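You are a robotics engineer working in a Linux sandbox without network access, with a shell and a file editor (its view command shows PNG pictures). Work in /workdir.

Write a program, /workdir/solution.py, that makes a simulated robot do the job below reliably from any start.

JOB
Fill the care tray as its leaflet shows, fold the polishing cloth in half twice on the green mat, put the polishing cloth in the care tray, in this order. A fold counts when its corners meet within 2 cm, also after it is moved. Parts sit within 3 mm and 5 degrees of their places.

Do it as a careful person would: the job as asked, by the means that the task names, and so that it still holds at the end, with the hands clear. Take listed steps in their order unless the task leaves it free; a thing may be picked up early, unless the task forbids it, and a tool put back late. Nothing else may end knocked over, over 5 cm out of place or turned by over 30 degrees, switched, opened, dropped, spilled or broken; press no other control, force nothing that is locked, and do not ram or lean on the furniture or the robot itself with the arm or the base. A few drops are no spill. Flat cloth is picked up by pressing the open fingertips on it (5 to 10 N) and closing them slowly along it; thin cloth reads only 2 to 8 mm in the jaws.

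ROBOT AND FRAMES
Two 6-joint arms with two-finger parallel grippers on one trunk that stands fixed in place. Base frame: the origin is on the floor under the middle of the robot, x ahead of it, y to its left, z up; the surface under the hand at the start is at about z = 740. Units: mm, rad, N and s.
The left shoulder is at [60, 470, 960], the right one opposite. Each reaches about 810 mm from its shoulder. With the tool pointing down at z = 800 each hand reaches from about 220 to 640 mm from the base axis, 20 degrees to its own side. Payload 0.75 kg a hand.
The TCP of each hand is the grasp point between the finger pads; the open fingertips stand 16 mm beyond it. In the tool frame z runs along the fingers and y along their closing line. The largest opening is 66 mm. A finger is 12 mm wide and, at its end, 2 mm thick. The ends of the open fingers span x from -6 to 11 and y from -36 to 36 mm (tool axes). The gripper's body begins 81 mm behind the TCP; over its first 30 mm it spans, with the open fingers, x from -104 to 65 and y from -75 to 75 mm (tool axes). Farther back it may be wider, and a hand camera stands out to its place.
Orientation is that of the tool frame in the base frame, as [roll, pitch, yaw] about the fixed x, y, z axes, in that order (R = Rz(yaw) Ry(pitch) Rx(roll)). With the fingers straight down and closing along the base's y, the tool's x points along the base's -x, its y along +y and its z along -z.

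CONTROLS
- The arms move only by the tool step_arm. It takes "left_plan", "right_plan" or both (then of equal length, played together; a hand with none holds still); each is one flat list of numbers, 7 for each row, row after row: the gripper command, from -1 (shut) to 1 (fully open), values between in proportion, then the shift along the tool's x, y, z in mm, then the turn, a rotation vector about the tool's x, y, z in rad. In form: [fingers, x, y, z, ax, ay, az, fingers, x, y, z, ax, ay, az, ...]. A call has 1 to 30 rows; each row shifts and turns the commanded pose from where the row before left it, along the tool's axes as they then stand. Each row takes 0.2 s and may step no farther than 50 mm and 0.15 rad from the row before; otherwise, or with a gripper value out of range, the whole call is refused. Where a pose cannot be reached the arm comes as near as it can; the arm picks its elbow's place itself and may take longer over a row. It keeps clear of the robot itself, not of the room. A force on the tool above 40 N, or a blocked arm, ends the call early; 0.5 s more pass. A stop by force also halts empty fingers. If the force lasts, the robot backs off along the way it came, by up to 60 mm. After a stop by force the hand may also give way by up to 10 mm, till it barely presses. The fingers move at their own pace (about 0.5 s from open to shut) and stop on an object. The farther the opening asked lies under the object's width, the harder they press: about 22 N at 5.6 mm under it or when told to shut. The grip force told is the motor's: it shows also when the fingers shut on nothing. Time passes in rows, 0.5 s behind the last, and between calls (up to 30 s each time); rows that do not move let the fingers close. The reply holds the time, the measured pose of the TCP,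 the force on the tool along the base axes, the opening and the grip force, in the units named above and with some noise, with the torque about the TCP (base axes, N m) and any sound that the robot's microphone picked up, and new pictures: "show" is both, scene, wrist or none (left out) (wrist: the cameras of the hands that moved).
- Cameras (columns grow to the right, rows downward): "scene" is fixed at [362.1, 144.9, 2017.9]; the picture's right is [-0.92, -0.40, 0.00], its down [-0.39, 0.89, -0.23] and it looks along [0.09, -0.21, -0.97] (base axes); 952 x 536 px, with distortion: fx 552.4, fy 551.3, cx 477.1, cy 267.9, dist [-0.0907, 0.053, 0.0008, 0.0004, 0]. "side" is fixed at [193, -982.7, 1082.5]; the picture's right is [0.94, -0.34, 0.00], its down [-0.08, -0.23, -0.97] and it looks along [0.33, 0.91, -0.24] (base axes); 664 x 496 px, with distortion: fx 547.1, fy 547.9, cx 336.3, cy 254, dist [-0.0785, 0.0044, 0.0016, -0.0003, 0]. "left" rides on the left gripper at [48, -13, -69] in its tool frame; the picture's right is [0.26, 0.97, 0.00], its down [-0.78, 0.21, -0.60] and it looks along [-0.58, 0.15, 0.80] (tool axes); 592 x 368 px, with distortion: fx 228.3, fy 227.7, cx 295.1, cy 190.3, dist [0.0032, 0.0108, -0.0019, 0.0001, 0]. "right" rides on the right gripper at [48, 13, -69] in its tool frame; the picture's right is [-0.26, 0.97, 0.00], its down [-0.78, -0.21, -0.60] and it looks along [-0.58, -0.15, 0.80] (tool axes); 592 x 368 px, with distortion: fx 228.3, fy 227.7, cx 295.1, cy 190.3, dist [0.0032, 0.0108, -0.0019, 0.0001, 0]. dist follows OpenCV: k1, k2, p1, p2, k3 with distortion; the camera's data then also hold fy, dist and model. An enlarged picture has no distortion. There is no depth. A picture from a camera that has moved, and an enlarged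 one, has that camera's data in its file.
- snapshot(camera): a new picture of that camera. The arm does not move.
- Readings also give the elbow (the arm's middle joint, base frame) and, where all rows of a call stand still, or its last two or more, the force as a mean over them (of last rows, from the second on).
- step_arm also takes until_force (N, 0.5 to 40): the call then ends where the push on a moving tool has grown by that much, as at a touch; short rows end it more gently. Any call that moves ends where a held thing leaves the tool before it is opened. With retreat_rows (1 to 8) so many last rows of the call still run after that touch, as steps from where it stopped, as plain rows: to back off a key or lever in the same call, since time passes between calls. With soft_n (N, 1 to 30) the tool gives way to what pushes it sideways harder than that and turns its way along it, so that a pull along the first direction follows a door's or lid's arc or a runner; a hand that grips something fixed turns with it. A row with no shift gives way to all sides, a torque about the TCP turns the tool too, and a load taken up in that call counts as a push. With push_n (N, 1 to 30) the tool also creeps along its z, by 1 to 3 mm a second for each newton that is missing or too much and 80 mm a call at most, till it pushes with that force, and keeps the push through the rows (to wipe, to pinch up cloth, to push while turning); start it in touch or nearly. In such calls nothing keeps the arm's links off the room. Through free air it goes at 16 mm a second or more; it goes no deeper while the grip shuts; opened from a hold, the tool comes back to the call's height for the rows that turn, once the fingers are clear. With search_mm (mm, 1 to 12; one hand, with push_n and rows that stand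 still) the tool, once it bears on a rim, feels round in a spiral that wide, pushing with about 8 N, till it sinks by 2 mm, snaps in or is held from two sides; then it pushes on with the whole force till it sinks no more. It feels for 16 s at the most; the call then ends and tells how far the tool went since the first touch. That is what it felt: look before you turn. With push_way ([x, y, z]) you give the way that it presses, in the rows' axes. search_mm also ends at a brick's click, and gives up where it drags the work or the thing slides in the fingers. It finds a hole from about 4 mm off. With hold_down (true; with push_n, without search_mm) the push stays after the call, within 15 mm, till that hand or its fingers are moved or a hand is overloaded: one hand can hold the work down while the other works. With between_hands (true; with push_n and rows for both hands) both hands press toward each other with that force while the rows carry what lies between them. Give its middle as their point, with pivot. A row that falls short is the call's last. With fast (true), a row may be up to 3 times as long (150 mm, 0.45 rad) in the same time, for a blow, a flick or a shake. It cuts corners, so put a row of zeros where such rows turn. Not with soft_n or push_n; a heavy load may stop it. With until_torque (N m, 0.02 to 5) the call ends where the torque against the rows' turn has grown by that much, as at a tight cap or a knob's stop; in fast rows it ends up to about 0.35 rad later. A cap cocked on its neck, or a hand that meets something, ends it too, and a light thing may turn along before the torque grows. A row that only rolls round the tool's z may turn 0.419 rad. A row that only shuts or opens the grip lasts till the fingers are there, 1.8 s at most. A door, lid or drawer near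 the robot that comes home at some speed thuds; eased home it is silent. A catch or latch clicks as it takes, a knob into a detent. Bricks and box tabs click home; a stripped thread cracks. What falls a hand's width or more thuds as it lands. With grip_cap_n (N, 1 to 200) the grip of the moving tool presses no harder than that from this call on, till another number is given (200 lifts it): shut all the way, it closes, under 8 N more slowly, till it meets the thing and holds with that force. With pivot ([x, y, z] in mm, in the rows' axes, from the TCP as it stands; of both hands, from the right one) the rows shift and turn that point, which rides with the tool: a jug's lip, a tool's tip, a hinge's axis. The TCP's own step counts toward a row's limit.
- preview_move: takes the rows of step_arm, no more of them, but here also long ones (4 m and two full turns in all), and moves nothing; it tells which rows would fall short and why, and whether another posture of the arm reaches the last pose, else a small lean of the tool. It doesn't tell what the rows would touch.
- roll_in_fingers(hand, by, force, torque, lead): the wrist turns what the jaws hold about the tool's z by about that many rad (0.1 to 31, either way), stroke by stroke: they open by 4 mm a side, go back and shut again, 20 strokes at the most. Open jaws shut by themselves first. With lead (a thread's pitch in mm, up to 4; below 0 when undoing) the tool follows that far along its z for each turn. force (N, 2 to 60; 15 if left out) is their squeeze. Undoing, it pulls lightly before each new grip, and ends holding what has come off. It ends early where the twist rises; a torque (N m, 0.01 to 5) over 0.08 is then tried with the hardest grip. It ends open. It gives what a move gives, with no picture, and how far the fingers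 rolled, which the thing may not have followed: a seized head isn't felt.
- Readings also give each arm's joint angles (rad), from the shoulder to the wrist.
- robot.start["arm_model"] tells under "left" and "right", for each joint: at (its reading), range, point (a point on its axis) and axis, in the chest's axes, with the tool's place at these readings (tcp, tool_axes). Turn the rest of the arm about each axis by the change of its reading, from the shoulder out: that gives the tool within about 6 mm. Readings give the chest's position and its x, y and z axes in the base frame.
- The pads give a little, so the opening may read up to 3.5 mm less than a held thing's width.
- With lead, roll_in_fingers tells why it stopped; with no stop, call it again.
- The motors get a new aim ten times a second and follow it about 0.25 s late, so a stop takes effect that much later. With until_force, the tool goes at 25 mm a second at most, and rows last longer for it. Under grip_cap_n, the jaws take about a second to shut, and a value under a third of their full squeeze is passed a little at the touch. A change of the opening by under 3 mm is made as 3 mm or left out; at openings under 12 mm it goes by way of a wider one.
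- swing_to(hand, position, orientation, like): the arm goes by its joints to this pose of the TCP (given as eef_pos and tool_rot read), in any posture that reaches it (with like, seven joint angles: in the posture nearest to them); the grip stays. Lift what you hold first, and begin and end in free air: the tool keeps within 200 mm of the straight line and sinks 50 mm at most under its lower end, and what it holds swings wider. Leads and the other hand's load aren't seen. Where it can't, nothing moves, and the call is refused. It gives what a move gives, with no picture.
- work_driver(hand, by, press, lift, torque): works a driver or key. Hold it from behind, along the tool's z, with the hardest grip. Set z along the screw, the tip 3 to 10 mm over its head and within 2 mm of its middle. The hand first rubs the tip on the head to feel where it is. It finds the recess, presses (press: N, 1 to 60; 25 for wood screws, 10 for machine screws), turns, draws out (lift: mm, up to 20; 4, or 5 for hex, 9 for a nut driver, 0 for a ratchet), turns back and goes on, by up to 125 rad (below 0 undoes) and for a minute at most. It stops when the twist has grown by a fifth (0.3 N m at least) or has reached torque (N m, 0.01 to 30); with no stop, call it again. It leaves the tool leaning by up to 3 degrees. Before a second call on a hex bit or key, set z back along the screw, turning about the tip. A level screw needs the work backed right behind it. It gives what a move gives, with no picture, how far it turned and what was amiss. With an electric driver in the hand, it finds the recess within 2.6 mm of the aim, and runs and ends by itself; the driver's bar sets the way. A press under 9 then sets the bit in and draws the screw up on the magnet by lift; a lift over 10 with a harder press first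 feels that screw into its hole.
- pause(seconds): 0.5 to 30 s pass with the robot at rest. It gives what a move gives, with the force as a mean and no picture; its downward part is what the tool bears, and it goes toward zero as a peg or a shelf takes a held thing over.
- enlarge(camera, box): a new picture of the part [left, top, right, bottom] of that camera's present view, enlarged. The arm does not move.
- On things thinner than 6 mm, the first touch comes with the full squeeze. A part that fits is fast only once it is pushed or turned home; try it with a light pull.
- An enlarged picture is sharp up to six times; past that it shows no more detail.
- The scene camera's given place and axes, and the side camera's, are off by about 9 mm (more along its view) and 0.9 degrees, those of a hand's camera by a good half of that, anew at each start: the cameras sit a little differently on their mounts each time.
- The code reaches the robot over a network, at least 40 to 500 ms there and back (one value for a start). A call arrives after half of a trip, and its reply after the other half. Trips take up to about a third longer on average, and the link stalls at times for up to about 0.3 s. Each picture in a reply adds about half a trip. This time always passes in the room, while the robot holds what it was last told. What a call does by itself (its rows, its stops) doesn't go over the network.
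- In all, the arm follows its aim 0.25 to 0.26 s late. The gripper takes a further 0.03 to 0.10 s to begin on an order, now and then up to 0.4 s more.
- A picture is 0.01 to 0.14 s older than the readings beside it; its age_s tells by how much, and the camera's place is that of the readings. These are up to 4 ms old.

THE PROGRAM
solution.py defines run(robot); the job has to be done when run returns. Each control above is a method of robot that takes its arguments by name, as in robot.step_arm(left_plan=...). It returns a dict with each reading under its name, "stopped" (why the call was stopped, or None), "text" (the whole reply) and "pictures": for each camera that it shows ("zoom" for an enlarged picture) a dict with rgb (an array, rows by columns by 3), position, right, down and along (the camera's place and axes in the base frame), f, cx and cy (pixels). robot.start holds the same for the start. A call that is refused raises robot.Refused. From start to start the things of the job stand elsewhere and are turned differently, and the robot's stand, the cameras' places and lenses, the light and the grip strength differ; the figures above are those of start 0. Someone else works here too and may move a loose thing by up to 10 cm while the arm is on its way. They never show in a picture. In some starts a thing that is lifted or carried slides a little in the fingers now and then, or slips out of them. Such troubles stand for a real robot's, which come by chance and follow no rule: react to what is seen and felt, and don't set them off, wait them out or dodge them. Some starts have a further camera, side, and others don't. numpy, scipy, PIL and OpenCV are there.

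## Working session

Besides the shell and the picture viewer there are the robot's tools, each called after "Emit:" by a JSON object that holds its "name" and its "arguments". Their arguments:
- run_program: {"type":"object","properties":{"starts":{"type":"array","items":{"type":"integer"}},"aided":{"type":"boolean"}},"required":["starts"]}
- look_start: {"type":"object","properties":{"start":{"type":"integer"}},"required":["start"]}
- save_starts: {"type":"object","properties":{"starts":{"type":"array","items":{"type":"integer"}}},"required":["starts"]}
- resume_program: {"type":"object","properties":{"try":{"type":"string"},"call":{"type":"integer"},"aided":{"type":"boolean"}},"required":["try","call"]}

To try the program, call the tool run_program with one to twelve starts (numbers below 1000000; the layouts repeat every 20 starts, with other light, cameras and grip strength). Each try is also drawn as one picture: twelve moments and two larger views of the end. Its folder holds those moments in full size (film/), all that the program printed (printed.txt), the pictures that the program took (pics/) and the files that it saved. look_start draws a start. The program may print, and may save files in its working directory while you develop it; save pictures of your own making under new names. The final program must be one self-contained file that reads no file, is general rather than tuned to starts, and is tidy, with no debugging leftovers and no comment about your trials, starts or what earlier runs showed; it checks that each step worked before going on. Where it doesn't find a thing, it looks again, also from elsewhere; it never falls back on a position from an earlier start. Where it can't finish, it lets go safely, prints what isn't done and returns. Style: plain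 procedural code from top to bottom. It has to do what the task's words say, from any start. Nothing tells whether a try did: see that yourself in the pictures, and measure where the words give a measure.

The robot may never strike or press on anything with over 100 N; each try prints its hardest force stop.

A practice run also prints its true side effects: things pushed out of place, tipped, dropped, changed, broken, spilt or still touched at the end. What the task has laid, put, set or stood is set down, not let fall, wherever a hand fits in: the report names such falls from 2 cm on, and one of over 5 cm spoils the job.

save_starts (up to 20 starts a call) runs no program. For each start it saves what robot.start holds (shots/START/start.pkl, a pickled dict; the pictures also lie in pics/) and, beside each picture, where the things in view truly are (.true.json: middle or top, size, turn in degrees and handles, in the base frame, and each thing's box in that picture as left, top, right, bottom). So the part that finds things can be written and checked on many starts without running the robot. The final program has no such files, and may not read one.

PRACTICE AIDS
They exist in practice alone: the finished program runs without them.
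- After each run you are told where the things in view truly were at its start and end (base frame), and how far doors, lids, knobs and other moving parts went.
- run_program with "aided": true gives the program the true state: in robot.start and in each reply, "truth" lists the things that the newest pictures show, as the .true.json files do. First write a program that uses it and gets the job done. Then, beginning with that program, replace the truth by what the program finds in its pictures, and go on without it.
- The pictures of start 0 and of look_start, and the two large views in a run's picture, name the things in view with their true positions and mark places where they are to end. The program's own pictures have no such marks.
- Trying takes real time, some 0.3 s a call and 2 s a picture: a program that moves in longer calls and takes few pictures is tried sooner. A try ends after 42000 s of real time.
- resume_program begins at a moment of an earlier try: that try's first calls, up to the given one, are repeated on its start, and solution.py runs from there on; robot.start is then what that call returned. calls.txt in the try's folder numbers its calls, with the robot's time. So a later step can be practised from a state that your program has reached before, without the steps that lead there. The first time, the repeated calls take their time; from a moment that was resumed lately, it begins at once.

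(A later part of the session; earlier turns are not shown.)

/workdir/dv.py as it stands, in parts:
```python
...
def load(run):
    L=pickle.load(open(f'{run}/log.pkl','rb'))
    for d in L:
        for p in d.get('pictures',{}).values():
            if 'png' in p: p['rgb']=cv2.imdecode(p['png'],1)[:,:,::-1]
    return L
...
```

```bash
cd /workdir && cat s5_parts.py
```

```text
# ---------------------------------------------------------------- keeping clear

def solid(corners, step):
    """Points that fill a block whose 8 corners are ordered as a 2 x 2 x 2 array."""
    corners = np.reshape(corners, (2, 2, 2, 3)).astype(float)
    shares = [np.linspace(0, 1, 2 + int(np.linalg.norm(np.diff(corners, axis=k), axis=-1).max() / step)) for k in range(3)]
    return np.einsum("ia,jb,kc,abcd->ijkd", *[np.c_[1 - share, share] for share in shares], corners, optimize=True).reshape(-1, 3)


def hand_points(gap):
    body = [[(x, y, z) for x in xs for y in ys for z in zs] for xs, ys, zs in HAND_BODY]
    return np.vstack([solid(block, 7) for block in finger_blocks(gap)] + [solid(block, 12) for block in body])


def corners_of(name, pose):
    return carry(pose, np.vstack([corners for _, corners in pieces_of(name)]))


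def moving_points(w, hand):
    """Points of the hand and of the part that it holds, in the tip frame."""
    arm, points = w.arms[hand], hand_points(max(w.arms[hand].gap, w.reading[hand + "_finger_gap"]))
    return np.vstack([points, corners_of(arm.holds, arm.held)]) if arm.holds else points


def room_around(w, points, apart_from=None):
    """How near these points come to the bench, the tray or a known thing. Room below counts fourfold."""
    local = carry(np.linalg.inv(tray_pose(w)), points)
    beyond, height = (np.abs(local[:, :2]) - TRAY_HALF).max(1), local[:, 2]
    rim = np.maximum(np.abs(beyond + TRAY_WALL / 2) - TRAY_WALL / 2, height - TRAY_TOP)
    insert = np.maximum(np.maximum(beyond, local[:, 0] - INSERT_END), 4 * (height - INSERT_TOP))
    return min([rim.min(), insert.min(), 4 * height.min()] +
               [distance_to(name, pose, points).min() for name, pose in w.parts.items() if name != apart_from])


def roll_of(w, hand, pose):
    """How far the wrist is turned away from straight ahead."""
    return wrap(bearing(pose[:3, 1]) - np.pi / 2 - bearing(pose[:3, 3] - w.arms[hand].shoulder))


def way_between(w, hand, start, end):
    """Poses from start to end, with the wrist turning the way that its range allows."""
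    yaws = [bearing(pose[:3, 3] - w.arms[hand].shoulder) + roll_of(w, hand, pose) for pose in (start, end)]
    first, last = (turn(-UP * yaw) @ pose[:3, :3] for yaw, pose in zip(yaws, (start, end)))
    return [frame(start[:3, 3] + share * (end[:3, 3] - start[:3, 3]),
                  turn(UP * np.interp(share, (0, 1), yaws)) @ turn(share * turn_of(last @ first.T)) @ first)
            for share in np.linspace(0, 1, 25)]


def travel(w, hand, goal, stride=30.0):
    """Come down on a pose, by a way just high enough that the hand and its load pass over everything."""
    points, way = moving_points(w, hand), way_between(w, hand, true_pose(w, hand), shifted(goal, UP * 20))
    lows = [carry(pose, points)[:, 2].min() - bench_z(w) for pose in way]
    for level in range(22, 220, 10):
        lifted = [shifted(pose, UP * max(0, level - low)) for pose, low in zip(way, lows)]
        if all(room_around(w, carry(pose, points)) > 16 for pose in lifted):
            break
    glide(w, {hand: lifted + [goal]}, stride)


def park(w, hand):
    if np.linalg.norm(difference(park_pose(w, hand), true_pose(w, hand))[:3]) > 60:
        travel(w, hand, park_pose(w, hand), 45)


def rise(w, hand, height):
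    """Go straight up till the tip is that far above the bench."""
    pose = true_pose(w, hand)
    if pose[2, 3] < bench_z(w) + height - 5:
        glide(w, {hand: [shifted(pose, UP * (bench_z(w) + height - pose[2, 3]))]}, 18)


# ---------------------------------------------------------------- choosing how to hold a part
# A hold is the part's pose in the tip frame.

def like_places(name, pose, price=0.0):
    """This pose with the part turned about its height in every way that leaves it as it was."""
    return [(price, pose @ frame(0, turn(UP * angle))) for angle in ANY_TURN[::12 if "box" in PARTS[name] else 1]]


def standing_places(name, spot):
    """Ways to stand a part on this spot. A stick is best turned so that it faces both arms."""
    return [(8 * ("box" in PARTS[name]) * abs(wrap(yaw - np.pi / 4, np.pi / 2)), frame(spot, turn(UP * yaw))) for yaw in ANY_TURN]


def lying_places(w, hand, name, spot):
    """Ways to lay a part on this spot with its top toward that arm, which can then stand it up."""
    toward = bearing(w.arms[hand].shoulder - spot)
    return [(4 * abs(wrap(bearing(pose[:3, 2]) - toward)), pose @ frame(0, turn(UP * roll)))
            for pose in lying(name, spot) for roll in (0, np.pi) if abs(wrap(bearing(pose[:3, 2]) - toward)) < 0.7]


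def width_in(name, held):
    shape = PARTS[name]
    if "box" in shape:
        return 2 * np.abs(held[1, :2]) @ shape["box"]
    return shape["width"]


def gripped(name, held):
    """The hold once the jaws have centred the part and set it square between them."""
    angle = bearing(held[1, :2])
    angle -= wrap(angle, np.pi / 2) if "box" in PARTS[name] else 0
    pivot = carry(held, UP * -(held[:3, 3] @ held[:3, 2]))
    squaring = turn(np.cross(held[:3, :3] @ heading(angle), [0, 1, 0]))
    return frame(pivot * [1, 0, 1], squaring) @ frame(-pivot) @ held


def ways_to_hold(name, upright):
    """Holds with their prices. A lying part is held aslant, so that the hand can stand it up."""
    shape = PARTS[name]
    sides = [(side + off, 25 * abs(off)) for side in (0, np.pi / 2) for off in (0, -0.3, 0.3)] if "box" in shape else [(0, 0)]
    leans = (12, 0, 20, 28, 36, 44, -12, -24) if upright else (56, 48, 64, 76, 90, 104, 120, 132, -48, -56, -70, -90, -110, -130)
    for side, price in sides:
        for rank, height in enumerate(shape["grips"]):
            for lean in leans:
                axes = hand_axes(side, np.radians(lean))
                grip = frame(UP * height + (6 if upright else 2.5) * axes[:, 2], axes)
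                yield price + 2 * rank + abs(abs(lean) - leans[0]) / 8 + 2 * (lean < 0), np.linalg.inv(grip)


def best_place(w, hand, name, held, places, opening):
    """Of these priced poses of a held part, the one that suits the hand best, and its whole price."""
    options, best, points = [], (np.inf, None), hand_points(min(OPEN, width_in(name, held) + opening))
    for price, place in places:
        pose = place @ np.linalg.inv(held)
        if abs(pose[2, 1]) < 0.15 and pose[2, 2] < -0.2:
            spare = min(reach_to_spare(w, hand, shifted(pose, UP * lift)) for lift in (0, 90))
            if spare > 8:
                options.append((price + roll_of(w, hand, pose) ** 2 + max(0, 45 - spare) ** 2 / 200, place, pose))
    for price, place, pose in sorted(options, key=lambda option: option[0]):
        room = room_around(w, carry(pose, points), name) if price < best[0] else 0
        if room > 1.5:
            best = min(best, (price + max(0, 10 - room) ** 2 / 4, place), key=lambda pair: pair[0])
    return best


def choose_hold(w, hand, name, goals):
    """The price of bringing a part to one of these poses, the best hold, and the part's pose as turned for it."""
    best = (np.inf, None, None)
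    for price, held in sorted(ways_to_hold(name, w.parts[name][2, 2] > 0.9), key=lambda way: way[0]):
        if price < best[0]:
            taking, place = best_place(w, hand, name, held, like_places(name, w.parts[name]), 16)
            if price + taking < best[0]:
                putting = best_place(w, hand, name, gripped(name, held), goals, 9)[0]
                best = min(best, (price + taking + putting, held, place), key=lambda plan: plan[0])
    return best


# ---------------------------------------------------------------- finding the parts

def spots_around(w, middle, half, step):
    return [ground_under(w, point) for point in ground_grid(middle, half, step, 0).reshape(-1, 3)]


def look_at_spots(w, camera, spots, margin):
    return look(w, camera, np.vstack([np.add(spots, (x, y, z)) for x in (-margin, margin) for y in (-margin, margin) for z in (0, 90)]))


def guesses_at(w, name, spots, stances):
    in_stand = [w.parts["stand"] @ frame((0, y, 4)) for y in (-40, 40)] if "pen" in name and "stand" in w.parts else []
    return in_stand + [pose for spot in spots for stance in stances for pose in stance(name, spot)]


def hunt(w, name):
    """Look for a thing all over the bench, standing or fallen: from above, then through the hands' cameras."""
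    stances, best = (standing,) if name == "stand" else (standing, lying), (0.0, None)
    last = w.parts[name][:3, 3] if name in w.parts else carry(mat_pose(w), (0, 300, 0))
    areas = [last] + sorted((carry(mat_pose(w), (x, y, 0)) for x in (-90, 190) for y in (-420, -140, 140, 420)),
                            key=lambda area: np.linalg.norm(area - last))
    for area in areas:
        spots = spots_around(w, area, (100, 100), 100)
        found = search(w, look_at_spots(w, "scene", spots, 70), name, guesses_at(w, name, spots, stances), 60)
        best = max(best, found, key=lambda found: found[0])
        note('   hunt', name, area, round(found[0], 2), None if found[1] is None else found[1][:3, 2:].T.ravel())
        if best[0] > 0.62:
            return best[1]
    for area in areas[:5] if best[1] is None else [best[1][:3, 3]] + areas[:4]:
        hand = "left" if area[1] > 0 else "right"
        way = (area - w.arms[hand].shoulder) * [1, 1, 0]
        outlook = w.arms[hand].shoulder + unit(way) * np.clip(np.linalg.norm(way) - 90, 260, 530)
        travel(w, hand, frame([*outlook[:2], bench_z(w) + 190], hand_axes(bearing(way))), 45)
        view = look(w, hand)
        score, pose = search(w, view, name, guesses_at(w, name, spots_around(w, area, (120, 120), 60), stances), 35)
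        note('   hunt', hand, name, area, round(score, 2), None if pose is None else pose[:3, 2:].T.ravel())
        park(w, hand)
        if score > 0.62:
            return pose
    if best[0] < 0.45:
        raise Stuck(f"the {name} was not found")
    return best[1]


def find_parts(w):
    """Make sure of every part that is not in the tray or in a hand, where it was or else anew."""
    zone = spots_around(w, carry(mat_pose(w), (40, 330, 0)), (220, 165), 110)
    names = [name for name in PARTS if name not in w.seated and name not in [arm.holds for arm in w.arms.values()]]
    if "stand" not in w.parts:
        view, names = look_at_spots(w, "scene", zone, 50), ["stand"] + names
    elif names:
        view = look_at_spots(w, "scene", [w.parts[name][:3, 3] for name in names], 60)
    lost = []
    for name in names:
        if name in w.parts:
            score, pose = search(w, view, name, [w.parts[name]], 5)
        else:
            score, pose = search(w, view, name, guesses_at(w, name, [] if "pen" in name else zone, (standing,)), 10 if "pen" in name else 70)
        note('   seen', name, round(score, 2), '' if name not in w.parts or pose is None else (pose - w.parts[name])[:3, 3])
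        if score > (0.36 if name in w.parts else 0.5):
            w.parts[name] = pose
        else:
            lost.append(name)
    for name in lost:
        w.parts[name] = hunt(w, name)


def relay_spot(w, view, name):
    """A free, even place on the cloth or mat that both hands reach well."""
    best = (np.inf, None)
    for spot in carry(mat_pose(w), ground_grid((0, 0), np.subtract(MAT_HALF, 35), 10, 0)).reshape(-1, 3):
        price = max(np.linalg.norm(spot - arm.shoulder) for arm in w.arms.values()) + abs(spot[1]) / 4
        price += 1.2 * max(0, w.state[0] - MAT_HALF[0] + 70 - spot[0])
        if price < best[0]:
            yellow = is_yellow(colours_at(view, ring(spot + UP * MAT_TOP, PARTS[name]["width"] / 2 + 18, 12)[:, 0]))
            price += 8 * min(yellow.sum(), (~yellow).sum()) + 3 * max(0, 70 - room_around(w, spot[None] + UP * 30, name))
            best = min(best, (price, spot + UP * (CLOTH_TOP if yellow.mean() > 0.5 else MAT_TOP)), key=lambda pair: pair[0])
    return best[1]


def look_over(w):
    """With both hands out of the way, see where the tray and the parts are now."""
    for hand in HANDS:
        park(w, hand)
    before = tray_pose(w)
    if not follow_tray(w) and not any(find_tray(w, look(w, "scene")) for _ in range(2)):
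        raise Stuck("the care tray was not found")
    note('   tray', difference(tray_pose(w), before)[[0, 1, 5]] * [1, 1, 57])
    find_parts(w)


# ---------------------------------------------------------------- taking and setting down

def look_at_part(w, hand, name, pose, margin=14.0):
    return look(w, hand, np.vstack([corners_of(name, pose) + margin * heading(k * np.pi / 2) for k in range(4)]))


def best_fit(w, view, name, guesses, spread, reach):
    """Fit from one guess after the other, till a fit is good."""
    best = (guesses[0], 0.0)
    for guess in guesses:
        best = max(best, fit_part(w, view, name, guess, spread, reach), key=lambda fit: fit[1])
        if best[1] > 0.72:
            break
    return best


def take(w, hand, name, held):
    """Look at a part from close by, come down on it and grip it."""
    arm, pose = w.arms[hand], w.parts[name]
    grip = pose @ np.linalg.inv(held)
    arm.gap = min(OPEN, width_in(name, held) + 16)
    height = corners_of(name, pose)[:, 2].max() + 18 - grip[2, 3]
    outlook = shifted(grip, height * (UP - grip[:3, 2] * [1, 1, 0]))
    while room_around(w, carry(outlook, moving_points(w, hand))) < 10:
        outlook = shifted(outlook, UP * 10)
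    travel(w, hand, outlook, 40)
    guesses = [pose] + [shifted(pose, 7 * heading(angle)) for angle in ANY_TURN[::4]]
    pose, edges = best_fit(w, look_at_part(w, hand, name, pose), name, guesses, np.diag([4, 4, 1.2, 0.02, 0.02, 0.3]), 6)
    note(name, hand, 'moved', difference(pose, w.parts[name])[:3], round(edges, 2), 'lean', np.degrees(np.arccos(-grip[2, 2])).round(), 'yaw', np.degrees(bearing(grip[:3, 1]) - np.pi / 2).round(), 'spare', round(reach_to_spare(w, hand, grip)), 'room', round(room_around(w, carry(grip, moving_points(w, hand)), name), 1))
    if edges < 0.5:
        w.misses.append((name, middle_of(name, w.parts[name])))
        raise Setback(f"the {name} is not where it was")
    w.parts[name], grip = pose, pose @ np.linalg.inv(held)
    travel(w, hand, shifted(grip, UP * 14), 20)
    for attempt in range(3):
        glide(w, {hand: [grip]}, 6)
        miss = carry(np.linalg.inv(grip), true_pose(w, hand)[:3, 3])
        note('   miss', miss)
        if np.abs(miss).max() < 3.5 or attempt == 2:
            break
        glide(w, {hand: [shifted(grip, UP * 30), shifted(grip, UP * 14)]}, 8)
    opening, width = arm.gap, width_in(name, gripped(name, held))
    set_gap(w, {hand: np.r_[np.linspace(opening, width - 2, 5), 0, 0]})
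    gap = w.reading[hand + "_finger_gap"]
    note('   shut', _state(w, [hand]))
    if not width - 5 < gap < width + 3:
        set_gap(w, {hand: [opening] * 2})
        raise Setback(f"the {hand} hand did not get the {name}")
    arm.holds, arm.load, arm.held = name, gap, gripped(name, np.linalg.inv(true_pose(w, hand)) @ w.parts.pop(name))


def check_hold(w, hand, view=None):
    """See how the part sits in the fingers: it may have slid down or swung about the pads."""
    arm = w.arms[hand]
    view = view or look_at_part(w, hand, arm.holds, true_pose(w, hand) @ arm.held, 20)
    check_grip(w, hand)
    tip = view.pose @ np.linalg.inv(arm.lens)
    pads, guess = carry(tip, (0, 0, -8)), tip @ arm.held
    spread = np.c_[np.kron(np.eye(2), tip[:3, :3]) * [0.5, 0.5, 0.5, 0.015, 0.06, 0.02], np.r_[3 * UP, 0, 0, 0]]
    spread[:3] += np.cross(spread[3:].T, guess[:3, 3] - pads).T
    guesses = [frame(pads - UP * slide, turn(tip[:3, 1] * swing)) @ frame(-pads) @ guess
               for swing in (0, 0.13, -0.13, 0.26, -0.26) for slide in (0, 7, 14)]
    pose, edges = best_fit(w, view, arm.holds, guesses, spread, 4)
    note('   hold', (np.linalg.inv(tip) @ pose - arm.held)[:3, 3], 'tilt', np.degrees(np.cross(guess[:3, 2], pose[:3, 2]) @ tip[:3, :3]), round(edges, 2))
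    if edges > 0.4:
        arm.held = np.linalg.inv(tip) @ pose


def let_go(w, hand, opening):
    arm, gap = w.arms[hand], w.reading[hand + "_finger_gap"]
    w.parts[arm.holds], arm.holds = true_pose(w, hand) @ arm.held, None
    set_gap(w, {hand: np.minimum(OPEN, gap + np.array([-3, 0, 3, opening, opening]))})


def foot_of(w, hand):
    return true_pose(w, hand) @ w.arms[hand].held


def set_down(w, hand, places):
    """Set the held part down in one of these poses, a little firmly, so that it is not let fall."""
    arm, name = w.arms[hand], w.arms[hand].holds
    place = best_place(w, hand, name, arm.held, places, 9)[1]
    if place is None:
        place = foot_of(w, hand)
        place = shifted(place, places[0][1][:3, 3] - place[:3, 3] + UP * (place[2, 3] - corners_of(name, place)[:, 2].min()))

    def over(height):
        return shifted(place, UP * height) @ np.linalg.inv(arm.held)

    travel(w, hand, over(18))
    check_hold(w, hand)
    glide(w, {hand: [over(18), over(8)]}, 6)
    for depth in (2.5, 4, 6):
        touched = glide(w, {hand: [over(-depth)]}, 2.5, until_force=6)
        note('   down', touched, (foot_of(w, hand) - place)[:3, 3], np.degrees(np.cross(place[:3, 2], foot_of(w, hand)[:3, 2])), _state(w, [hand]))
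        if foot_of(w, hand)[2, 3] < place[2, 3] + depth - 2:
            break
    let_go(w, hand, min(26, 9 + room_around(w, carry(true_pose(w, hand), moving_points(w, hand)))))
    w.parts[name] = shifted(place, (w.parts[name] - place)[:3, 3] * [1, 1, 0])
    rise(w, hand, PARTS[name]["height"] + 25)


def look_at_hole(w, name):
    """From one picture, see how the part sits in the right hand and where exactly its hole is."""
    mouth = carry(hole_pose(w, name), UP * HOLE_DEPTH)
    view = look(w, "right", np.vstack([ring(mouth, 50, 8)[:, 0], true_pose(w, "right")[:3, 3]]))
    check_hold(w, "right", view)
    for other, place in [*w.parts.items(), (name, foot_of(w, "right"))]:
        for _, corners in pieces_of(other):
            hide(view, carry(place, corners), 3)
    w.spread[TRAY, TRAY] += np.diag([2.0, 2.0, 0.008]) ** 2
    before = hole_pose(w, name)[:3, 3] - true_pose(w, 'right')[:3, 3]
    found = calibrate(w, view, ["holes"], 7 * pixels_per_mm(view, mouth))
    note('   holes', found, hole_pose(w, name)[:3, 3] - true_pose(w, 'right')[:3, 3] - before)
    return found


def seat(w, name):
    """Put the part in the right hand into its hole. Returns whether it went in.

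    The hand tilts a little on its way down, so that all joints keep running and none sticks."""
    hand, arm = "right", w.arms["right"]
    place = best_place(w, hand, name, arm.held, like_places(name, hole_pose(w, name)), 9)[1]
    if place is None:
        return False
    spin, errors, allowance = np.linalg.inv(hole_pose(w, name)) @ place, [], np.zeros(3)
    tilts = [0.003 * heading(bearing(place[:3, 3] - arm.shoulder) + angle) for angle in ANY_TURN[3::6]]

    def over(height, tilt=np.zeros(3)):
        twist = np.r_[allowance + UP * (HOLE_DEPTH + height), tilt * max(height, -5)]
        return nudged(hole_pose(w, name) @ spin, twist) @ np.linalg.inv(arm.held)

    def miss():
        return (foot_of(w, hand) - hole_pose(w, name))[:3, 3]

    for attempt in range(8):
        camera_side = over(0)[:3, 0]
        for height in (22, 45):
            travel(w, hand, shifted(over(height), -(22 + (33 + height) * camera_side[2]) * camera_side * [1, 1, 0]))
            if look_at_hole(w, name):
                break
        else:
            raise Setback(f"the hole for the {name} is not where it was")
        joints = joints_for(w, hand, over(0), read_joints(w, hand))
        tilt = max(tilts, key=lambda tilt: np.abs(joints_for(w, hand, over(15, tilt), joints) - joints)[:5].min())
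        glide(w, {hand: [over(max(30, height), tilt), over(12, tilt)]}, 8)
        glide(w, {hand: [over(level, tilt) for level in (0, -5, -HOLE_DEPTH - 4)]}, 3, until_force=3.5)
        note('   went', miss(), w.reading['right_force'])
        if 3 < miss()[2] < HOLE_DEPTH - 3 or miss()[2] > HOLE_DEPTH + 3:
            glide(w, {hand: [shifted(true_pose(w, hand), -UP * (miss()[2] + 4))]}, 3, until_force=5)
            note('   more', miss(), w.reading['right_force'])
        if miss()[2] < 4:
            check_hold(w, hand)
        if miss()[2] < 4:
            let_go(w, hand, 9)
            w.seated.append(name)
            rise(w, hand, PARTS[name]["height"] + 25)
            return True
        errors.append((miss() - allowance) * [1, 1, 0])
        allowance = 0.25 * attempt * heading(2.4 * attempt) - np.sum(errors, axis=0) / (len(errors) + 1.5)
        glide(w, {hand: [shifted(true_pose(w, hand), UP * (HOLE_DEPTH + 22 - miss()[2]))]}, 7)
    return False


def stand_for_right(w, name, spot):
    """Stand a part on the spot. A fallen one may first have to be laid there the other way round."""
    for laying in (False, True):
        goals = {hand: lying_places(w, hand, name, spot) if laying else standing_places(name, spot) for hand in HANDS}
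        plans = {hand: choose_hold(w, hand, name, goals[hand]) for hand in HANDS}
        hand = min(HANDS, key=lambda hand: plans[hand][0])
        if plans[hand][1] is not None:
            _, held, w.parts[name] = plans[hand]
            take(w, hand, name, held)
            set_down(w, hand, goals[hand])
            if laying:
                raise Setback(f"the {name} had to be turned round")
            return
    raise Stuck(f"the {name} is out of reach")


def bring_to_tray(w, name):
    """Take a part with the right hand and seat it. One out of its reach is first stood on the mat for it."""
    look_over(w)
    spot, goals = relay_spot(w, look(w, "scene"), name), like_places(name, hole_pose(w, name))
    if w.arms["left"].holds:
        set_down(w, "left", standing_places(name, spot))
    elif not w.arms["right"].holds and (w.parts[name][2, 2] < 0.9 or choose_hold(w, "right", name, goals)[0] > 5):
        stand_for_right(w, name, spot)
    park(w, "left")
    if not w.arms["right"].holds:
        _, held, place = choose_hold(w, "right", name, goals)
        if held is None:
            raise Setback(f"the right hand has no hold on the {name}")
        w.parts[name] = place
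        take(w, "right", name, held)
    if not seat(w, name):
        set_down(w, "right", standing_places(name, spot))
        raise Setback(f"the {name} did not go into its hole")


def persist(w, what, step, *arguments, tries=8):
    """Repeat a step after each setback, that often at the most."""
    for attempt in range(tries):
        try:
            for hand in HANDS if attempt else ():
                rise(w, hand, 130)
            return step(w, *arguments)
        except Setback as setback:
            print(f"Trying again: {setback}")
            note('SETBACK', setback, len(w.robot.log))
    raise Stuck(f"{what} failed {tries} times")
```

```bash
cd /workdir && python3 - <<'EOF'
import json,glob
for s in range(20):
    f=glob.glob(f'shots/{s}/pics/*scene*.true.json')[0]
    T=json.load(open(f)); T=T if isinstance(T,list) else T.get('things',T)
    m=[t for t in T if 'mat' in t['name']][0]; m=m.get('top') or m.get('middle')
    if s==0: print([ (t['name'],list(t.keys())) for t in T][:3], [t['name'] for t in T])
    print(s,m,[(t['name'][-9:],[round(a-b) for a,b in zip((t.get('top') or t.get('middle'))[:2],m)],t.get('size'),t.get('turn')) for t in T if 'stand' in t['name'] or 'pen' in t['name']][:3])
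EOF
sed -n 1,60p s4_parts_eye.py
```

```text
[('polish tin', ['name', 'centre', 'size', 'yaw', 'tilt', 'foot_top_z', 'box']), ('oil bottle', ['name', 'centre', 'size', 'yaw', 'tilt', 'foot_top_z', 'box']), ('wax brush', ['name', 'centre', 'size', 'yaw', 'tilt', 'foot_top_z', 'box'])] ['polish tin', 'oil bottle', 'wax brush', 'beech touch up pen', 'white touch up pen', 'beech filler stick', 'white filler stick', 'polishing cloth', 'green mat', 'care tray', 'care tray', 'small drawer box']
# ---------------------------------------------------------------- seeing the parts
# A part's pose has its origin in the middle of its foot and z along its height.

def shape_of(name):
    return STAND if name == "stand" else PARTS[name]


def distance_to(name, pose, points):
    """Roughly how far these points lie outside that thing; below zero inside it."""
    shape, local = shape_of(name), (points - pose[:3, 3]) @ pose[:3, :3]
    height = local[..., 2]
    if "box" in shape:
        aside = (np.abs(local[..., :2]) - shape["box"]).max(-1)
    else:
        levels = np.array([piece[1:] for piece in shape["stack"]], float)
        aside = np.hypot(local[..., 0], local[..., 1]) - np.interp(height, levels[:, :2].ravel(), levels[:, 2:].ravel())
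    return np.maximum(aside, np.maximum(-height, height - shape["height"]))


def pieces_of(name):
    """The thing as convex pieces: the colour and the corners of each."""
    shape = shape_of(name)
    if "box" in shape:
        (x, y), z = shape["box"], shape["height"]
        return [(shape["colour"], np.array([(i * x, j * y, k * z) for i in (-1, 1) for j in (-1, 1) for k in (0, 1)], float))]
    return [(colour, np.vstack([ring(UP * low, lower, 16)[:, 0], ring(UP * high, upper, 16)[:, 0]]))
            for colour, low, high, lower, upper in shape["stack"]]


def own_outline(name, eye):
    """The edges and the limbs of a thing in its own frame, for a camera at `eye` in that frame."""
    shape, lines = shape_of(name), []
    if "box" in shape:
        corners = pieces_of(name)[0][1]
        for a, b in [(a, b) for a in range(8) for b in range(a) if a ^ b in (1, 2, 4)]:
            middle = (corners[a] + corners[b]) / 2
            lines.append(straight(corners[a], corners[b], unit(corners.mean(0) - middle),
                                  int(np.linalg.norm(corners[a] - corners[b]) / 3) + 2))
        return np.vstack(lines)
    below, was_facing = None, eye[2] < 0
    for colour, low, high, lower, upper in shape["stack"] + [(None, shape["height"], None, 0, 0)]:
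        rim = ring(UP * low, max(lower, below[1]) if below else lower, 16 + int(shape["width"]))
        if colour:
            limb = (lower + (upper - lower) / (high - low) * (eye[2] - low)) / np.hypot(eye[0], eye[1])
            facing = -rim[:, 2] @ heading(bearing(eye)) > limb
            for sign in (-1, 1) if abs(limb) < 0.98 else ():
                outward = heading(bearing(eye) + sign * np.arccos(limb))
                lines.append(straight(UP * low + lower * outward, UP * high + upper * outward, -outward, int((high - low) / 3)))
        else:
            facing = np.full(len(rim), eye[2] > low)
        lines.append(rim[(facing != was_facing) | facing & bool(colour and below and below[0] != colour)])
        below, was_facing = (colour, upper), facing
    return np.vstack(lines)


def visible_outline(w, view, name, pose):
    """Those rows of the thing's own outline that neither it, the tray nor another known thing covers."""
    eye = view.pose[:3, 3]
    outline = own_outline(name, carry(np.linalg.inv(pose), eye))
    points = carry(pose, outline[:, 0])Traceback (most recent call last):
  File "<stdin>", line 7, in <module>
TypeError: 'NoneType' object is not subscriptable
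```

```bash
cd /workdir && python3 - <<'EOF'
import json,glob
for s in range(20):
    f=glob.glob(f'shots/{s}/pics/*scene*.true.json')[0]
    T=json.load(open(f)); T=T if isinstance(T,list) else T.get('things',T)
    P=lambda t:t.get('top') or t.get('centre')
    m=P([t for t in T if 'mat' in t['name']][0])
    print(s,m[:2],[(t['name'][-9:],[round(a-b) for a,b in zip(P(t)[:2],m)]) for t in T if ('drawer' in t['name'] or 'pen' in t['name']) and P(t)], [t['name'] for t in T][11:])
EOF
```

```text
0 [520.0, -115.0] [('ch up pen', [30, 235]), ('ch up pen', [30, 315]), ('rawer box', [100, 595])] ['small drawer box']
1 [470.0, -65.0] [('ch up pen', [30, 235]), ('ch up pen', [30, 315]), ('rawer box', [100, 595])] []
2 [470.0, -15.0] [('ch up pen', [30, 235]), ('ch up pen', [30, 315]), ('rawer box', [100, 595])] ['small drawer box']
3 [470.0, 35.0] [('ch up pen', [30, 235]), ('ch up pen', [30, 315])] []
4 [470.0, -15.0] [('ch up pen', [30, 235]), ('ch up pen', [30, 315]), ('rawer box', [100, 595])] ['small drawer box']
5 [420.0, -15.0] [('ch up pen', [30, 235]), ('ch up pen', [30, 315])] []
6 [470.0, -15.0] [('ch up pen', [30, 235]), ('ch up pen', [30, 315]), ('rawer box', [100, 595])] ['small drawer box']
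7 [420.0, 35.0] [('ch up pen', [30, 235]), ('ch up pen', [30, 315])] []
8 [470.0, 85.0] [('ch up pen', [30, 235]), ('ch up pen', [30, 315])] []
9 [470.0, -15.0] [('ch up pen', [30, 235]), ('ch up pen', [30, 315]), ('rawer box', [100, 595])] ['small drawer box']
10 [470.0, 35.0] [('ch up pen', [30, 235]), ('ch up pen', [30, 315])] []
11 [470.0, -15.0] [('ch up pen', [30, 235]), ('ch up pen', [30, 315]), ('rawer box', [100, 595])] ['small drawer box']
12 [470.0, -15.0] [('ch up pen', [30, 235]), ('ch up pen', [30, 315]), ('rawer box', [100, 595])] ['small drawer box']
13 [520.0, -15.0] [('ch up pen', [30, 235]), ('ch up pen', [30, 315])] []
14 [470.0, 35.0] [('ch up pen', [30, 235]), ('ch up pen', [30, 315]), ('rawer box', [100, 595])] ['small drawer box']
15 [520.0, 35.0] [('ch up pen', [30, 235]), ('ch up pen', [30, 315])] []
16 [470.0, -15.0] [('ch up pen', [30, 235]), ('ch up pen', [30, 315])] []
17 [470.0, -15.0] [('ch up pen', [30, 235]), ('ch up pen', [30, 315])] []
18 [470.0, -15.0] [('ch up pen', [30, 235]), ('ch up pen', [30, 315])] []
19 [470.0, -15.0] [('ch up pen', [30, 235]), ('ch up pen', [30, 315]), ('rawer box', [100, 595])] ['small drawer box']
```

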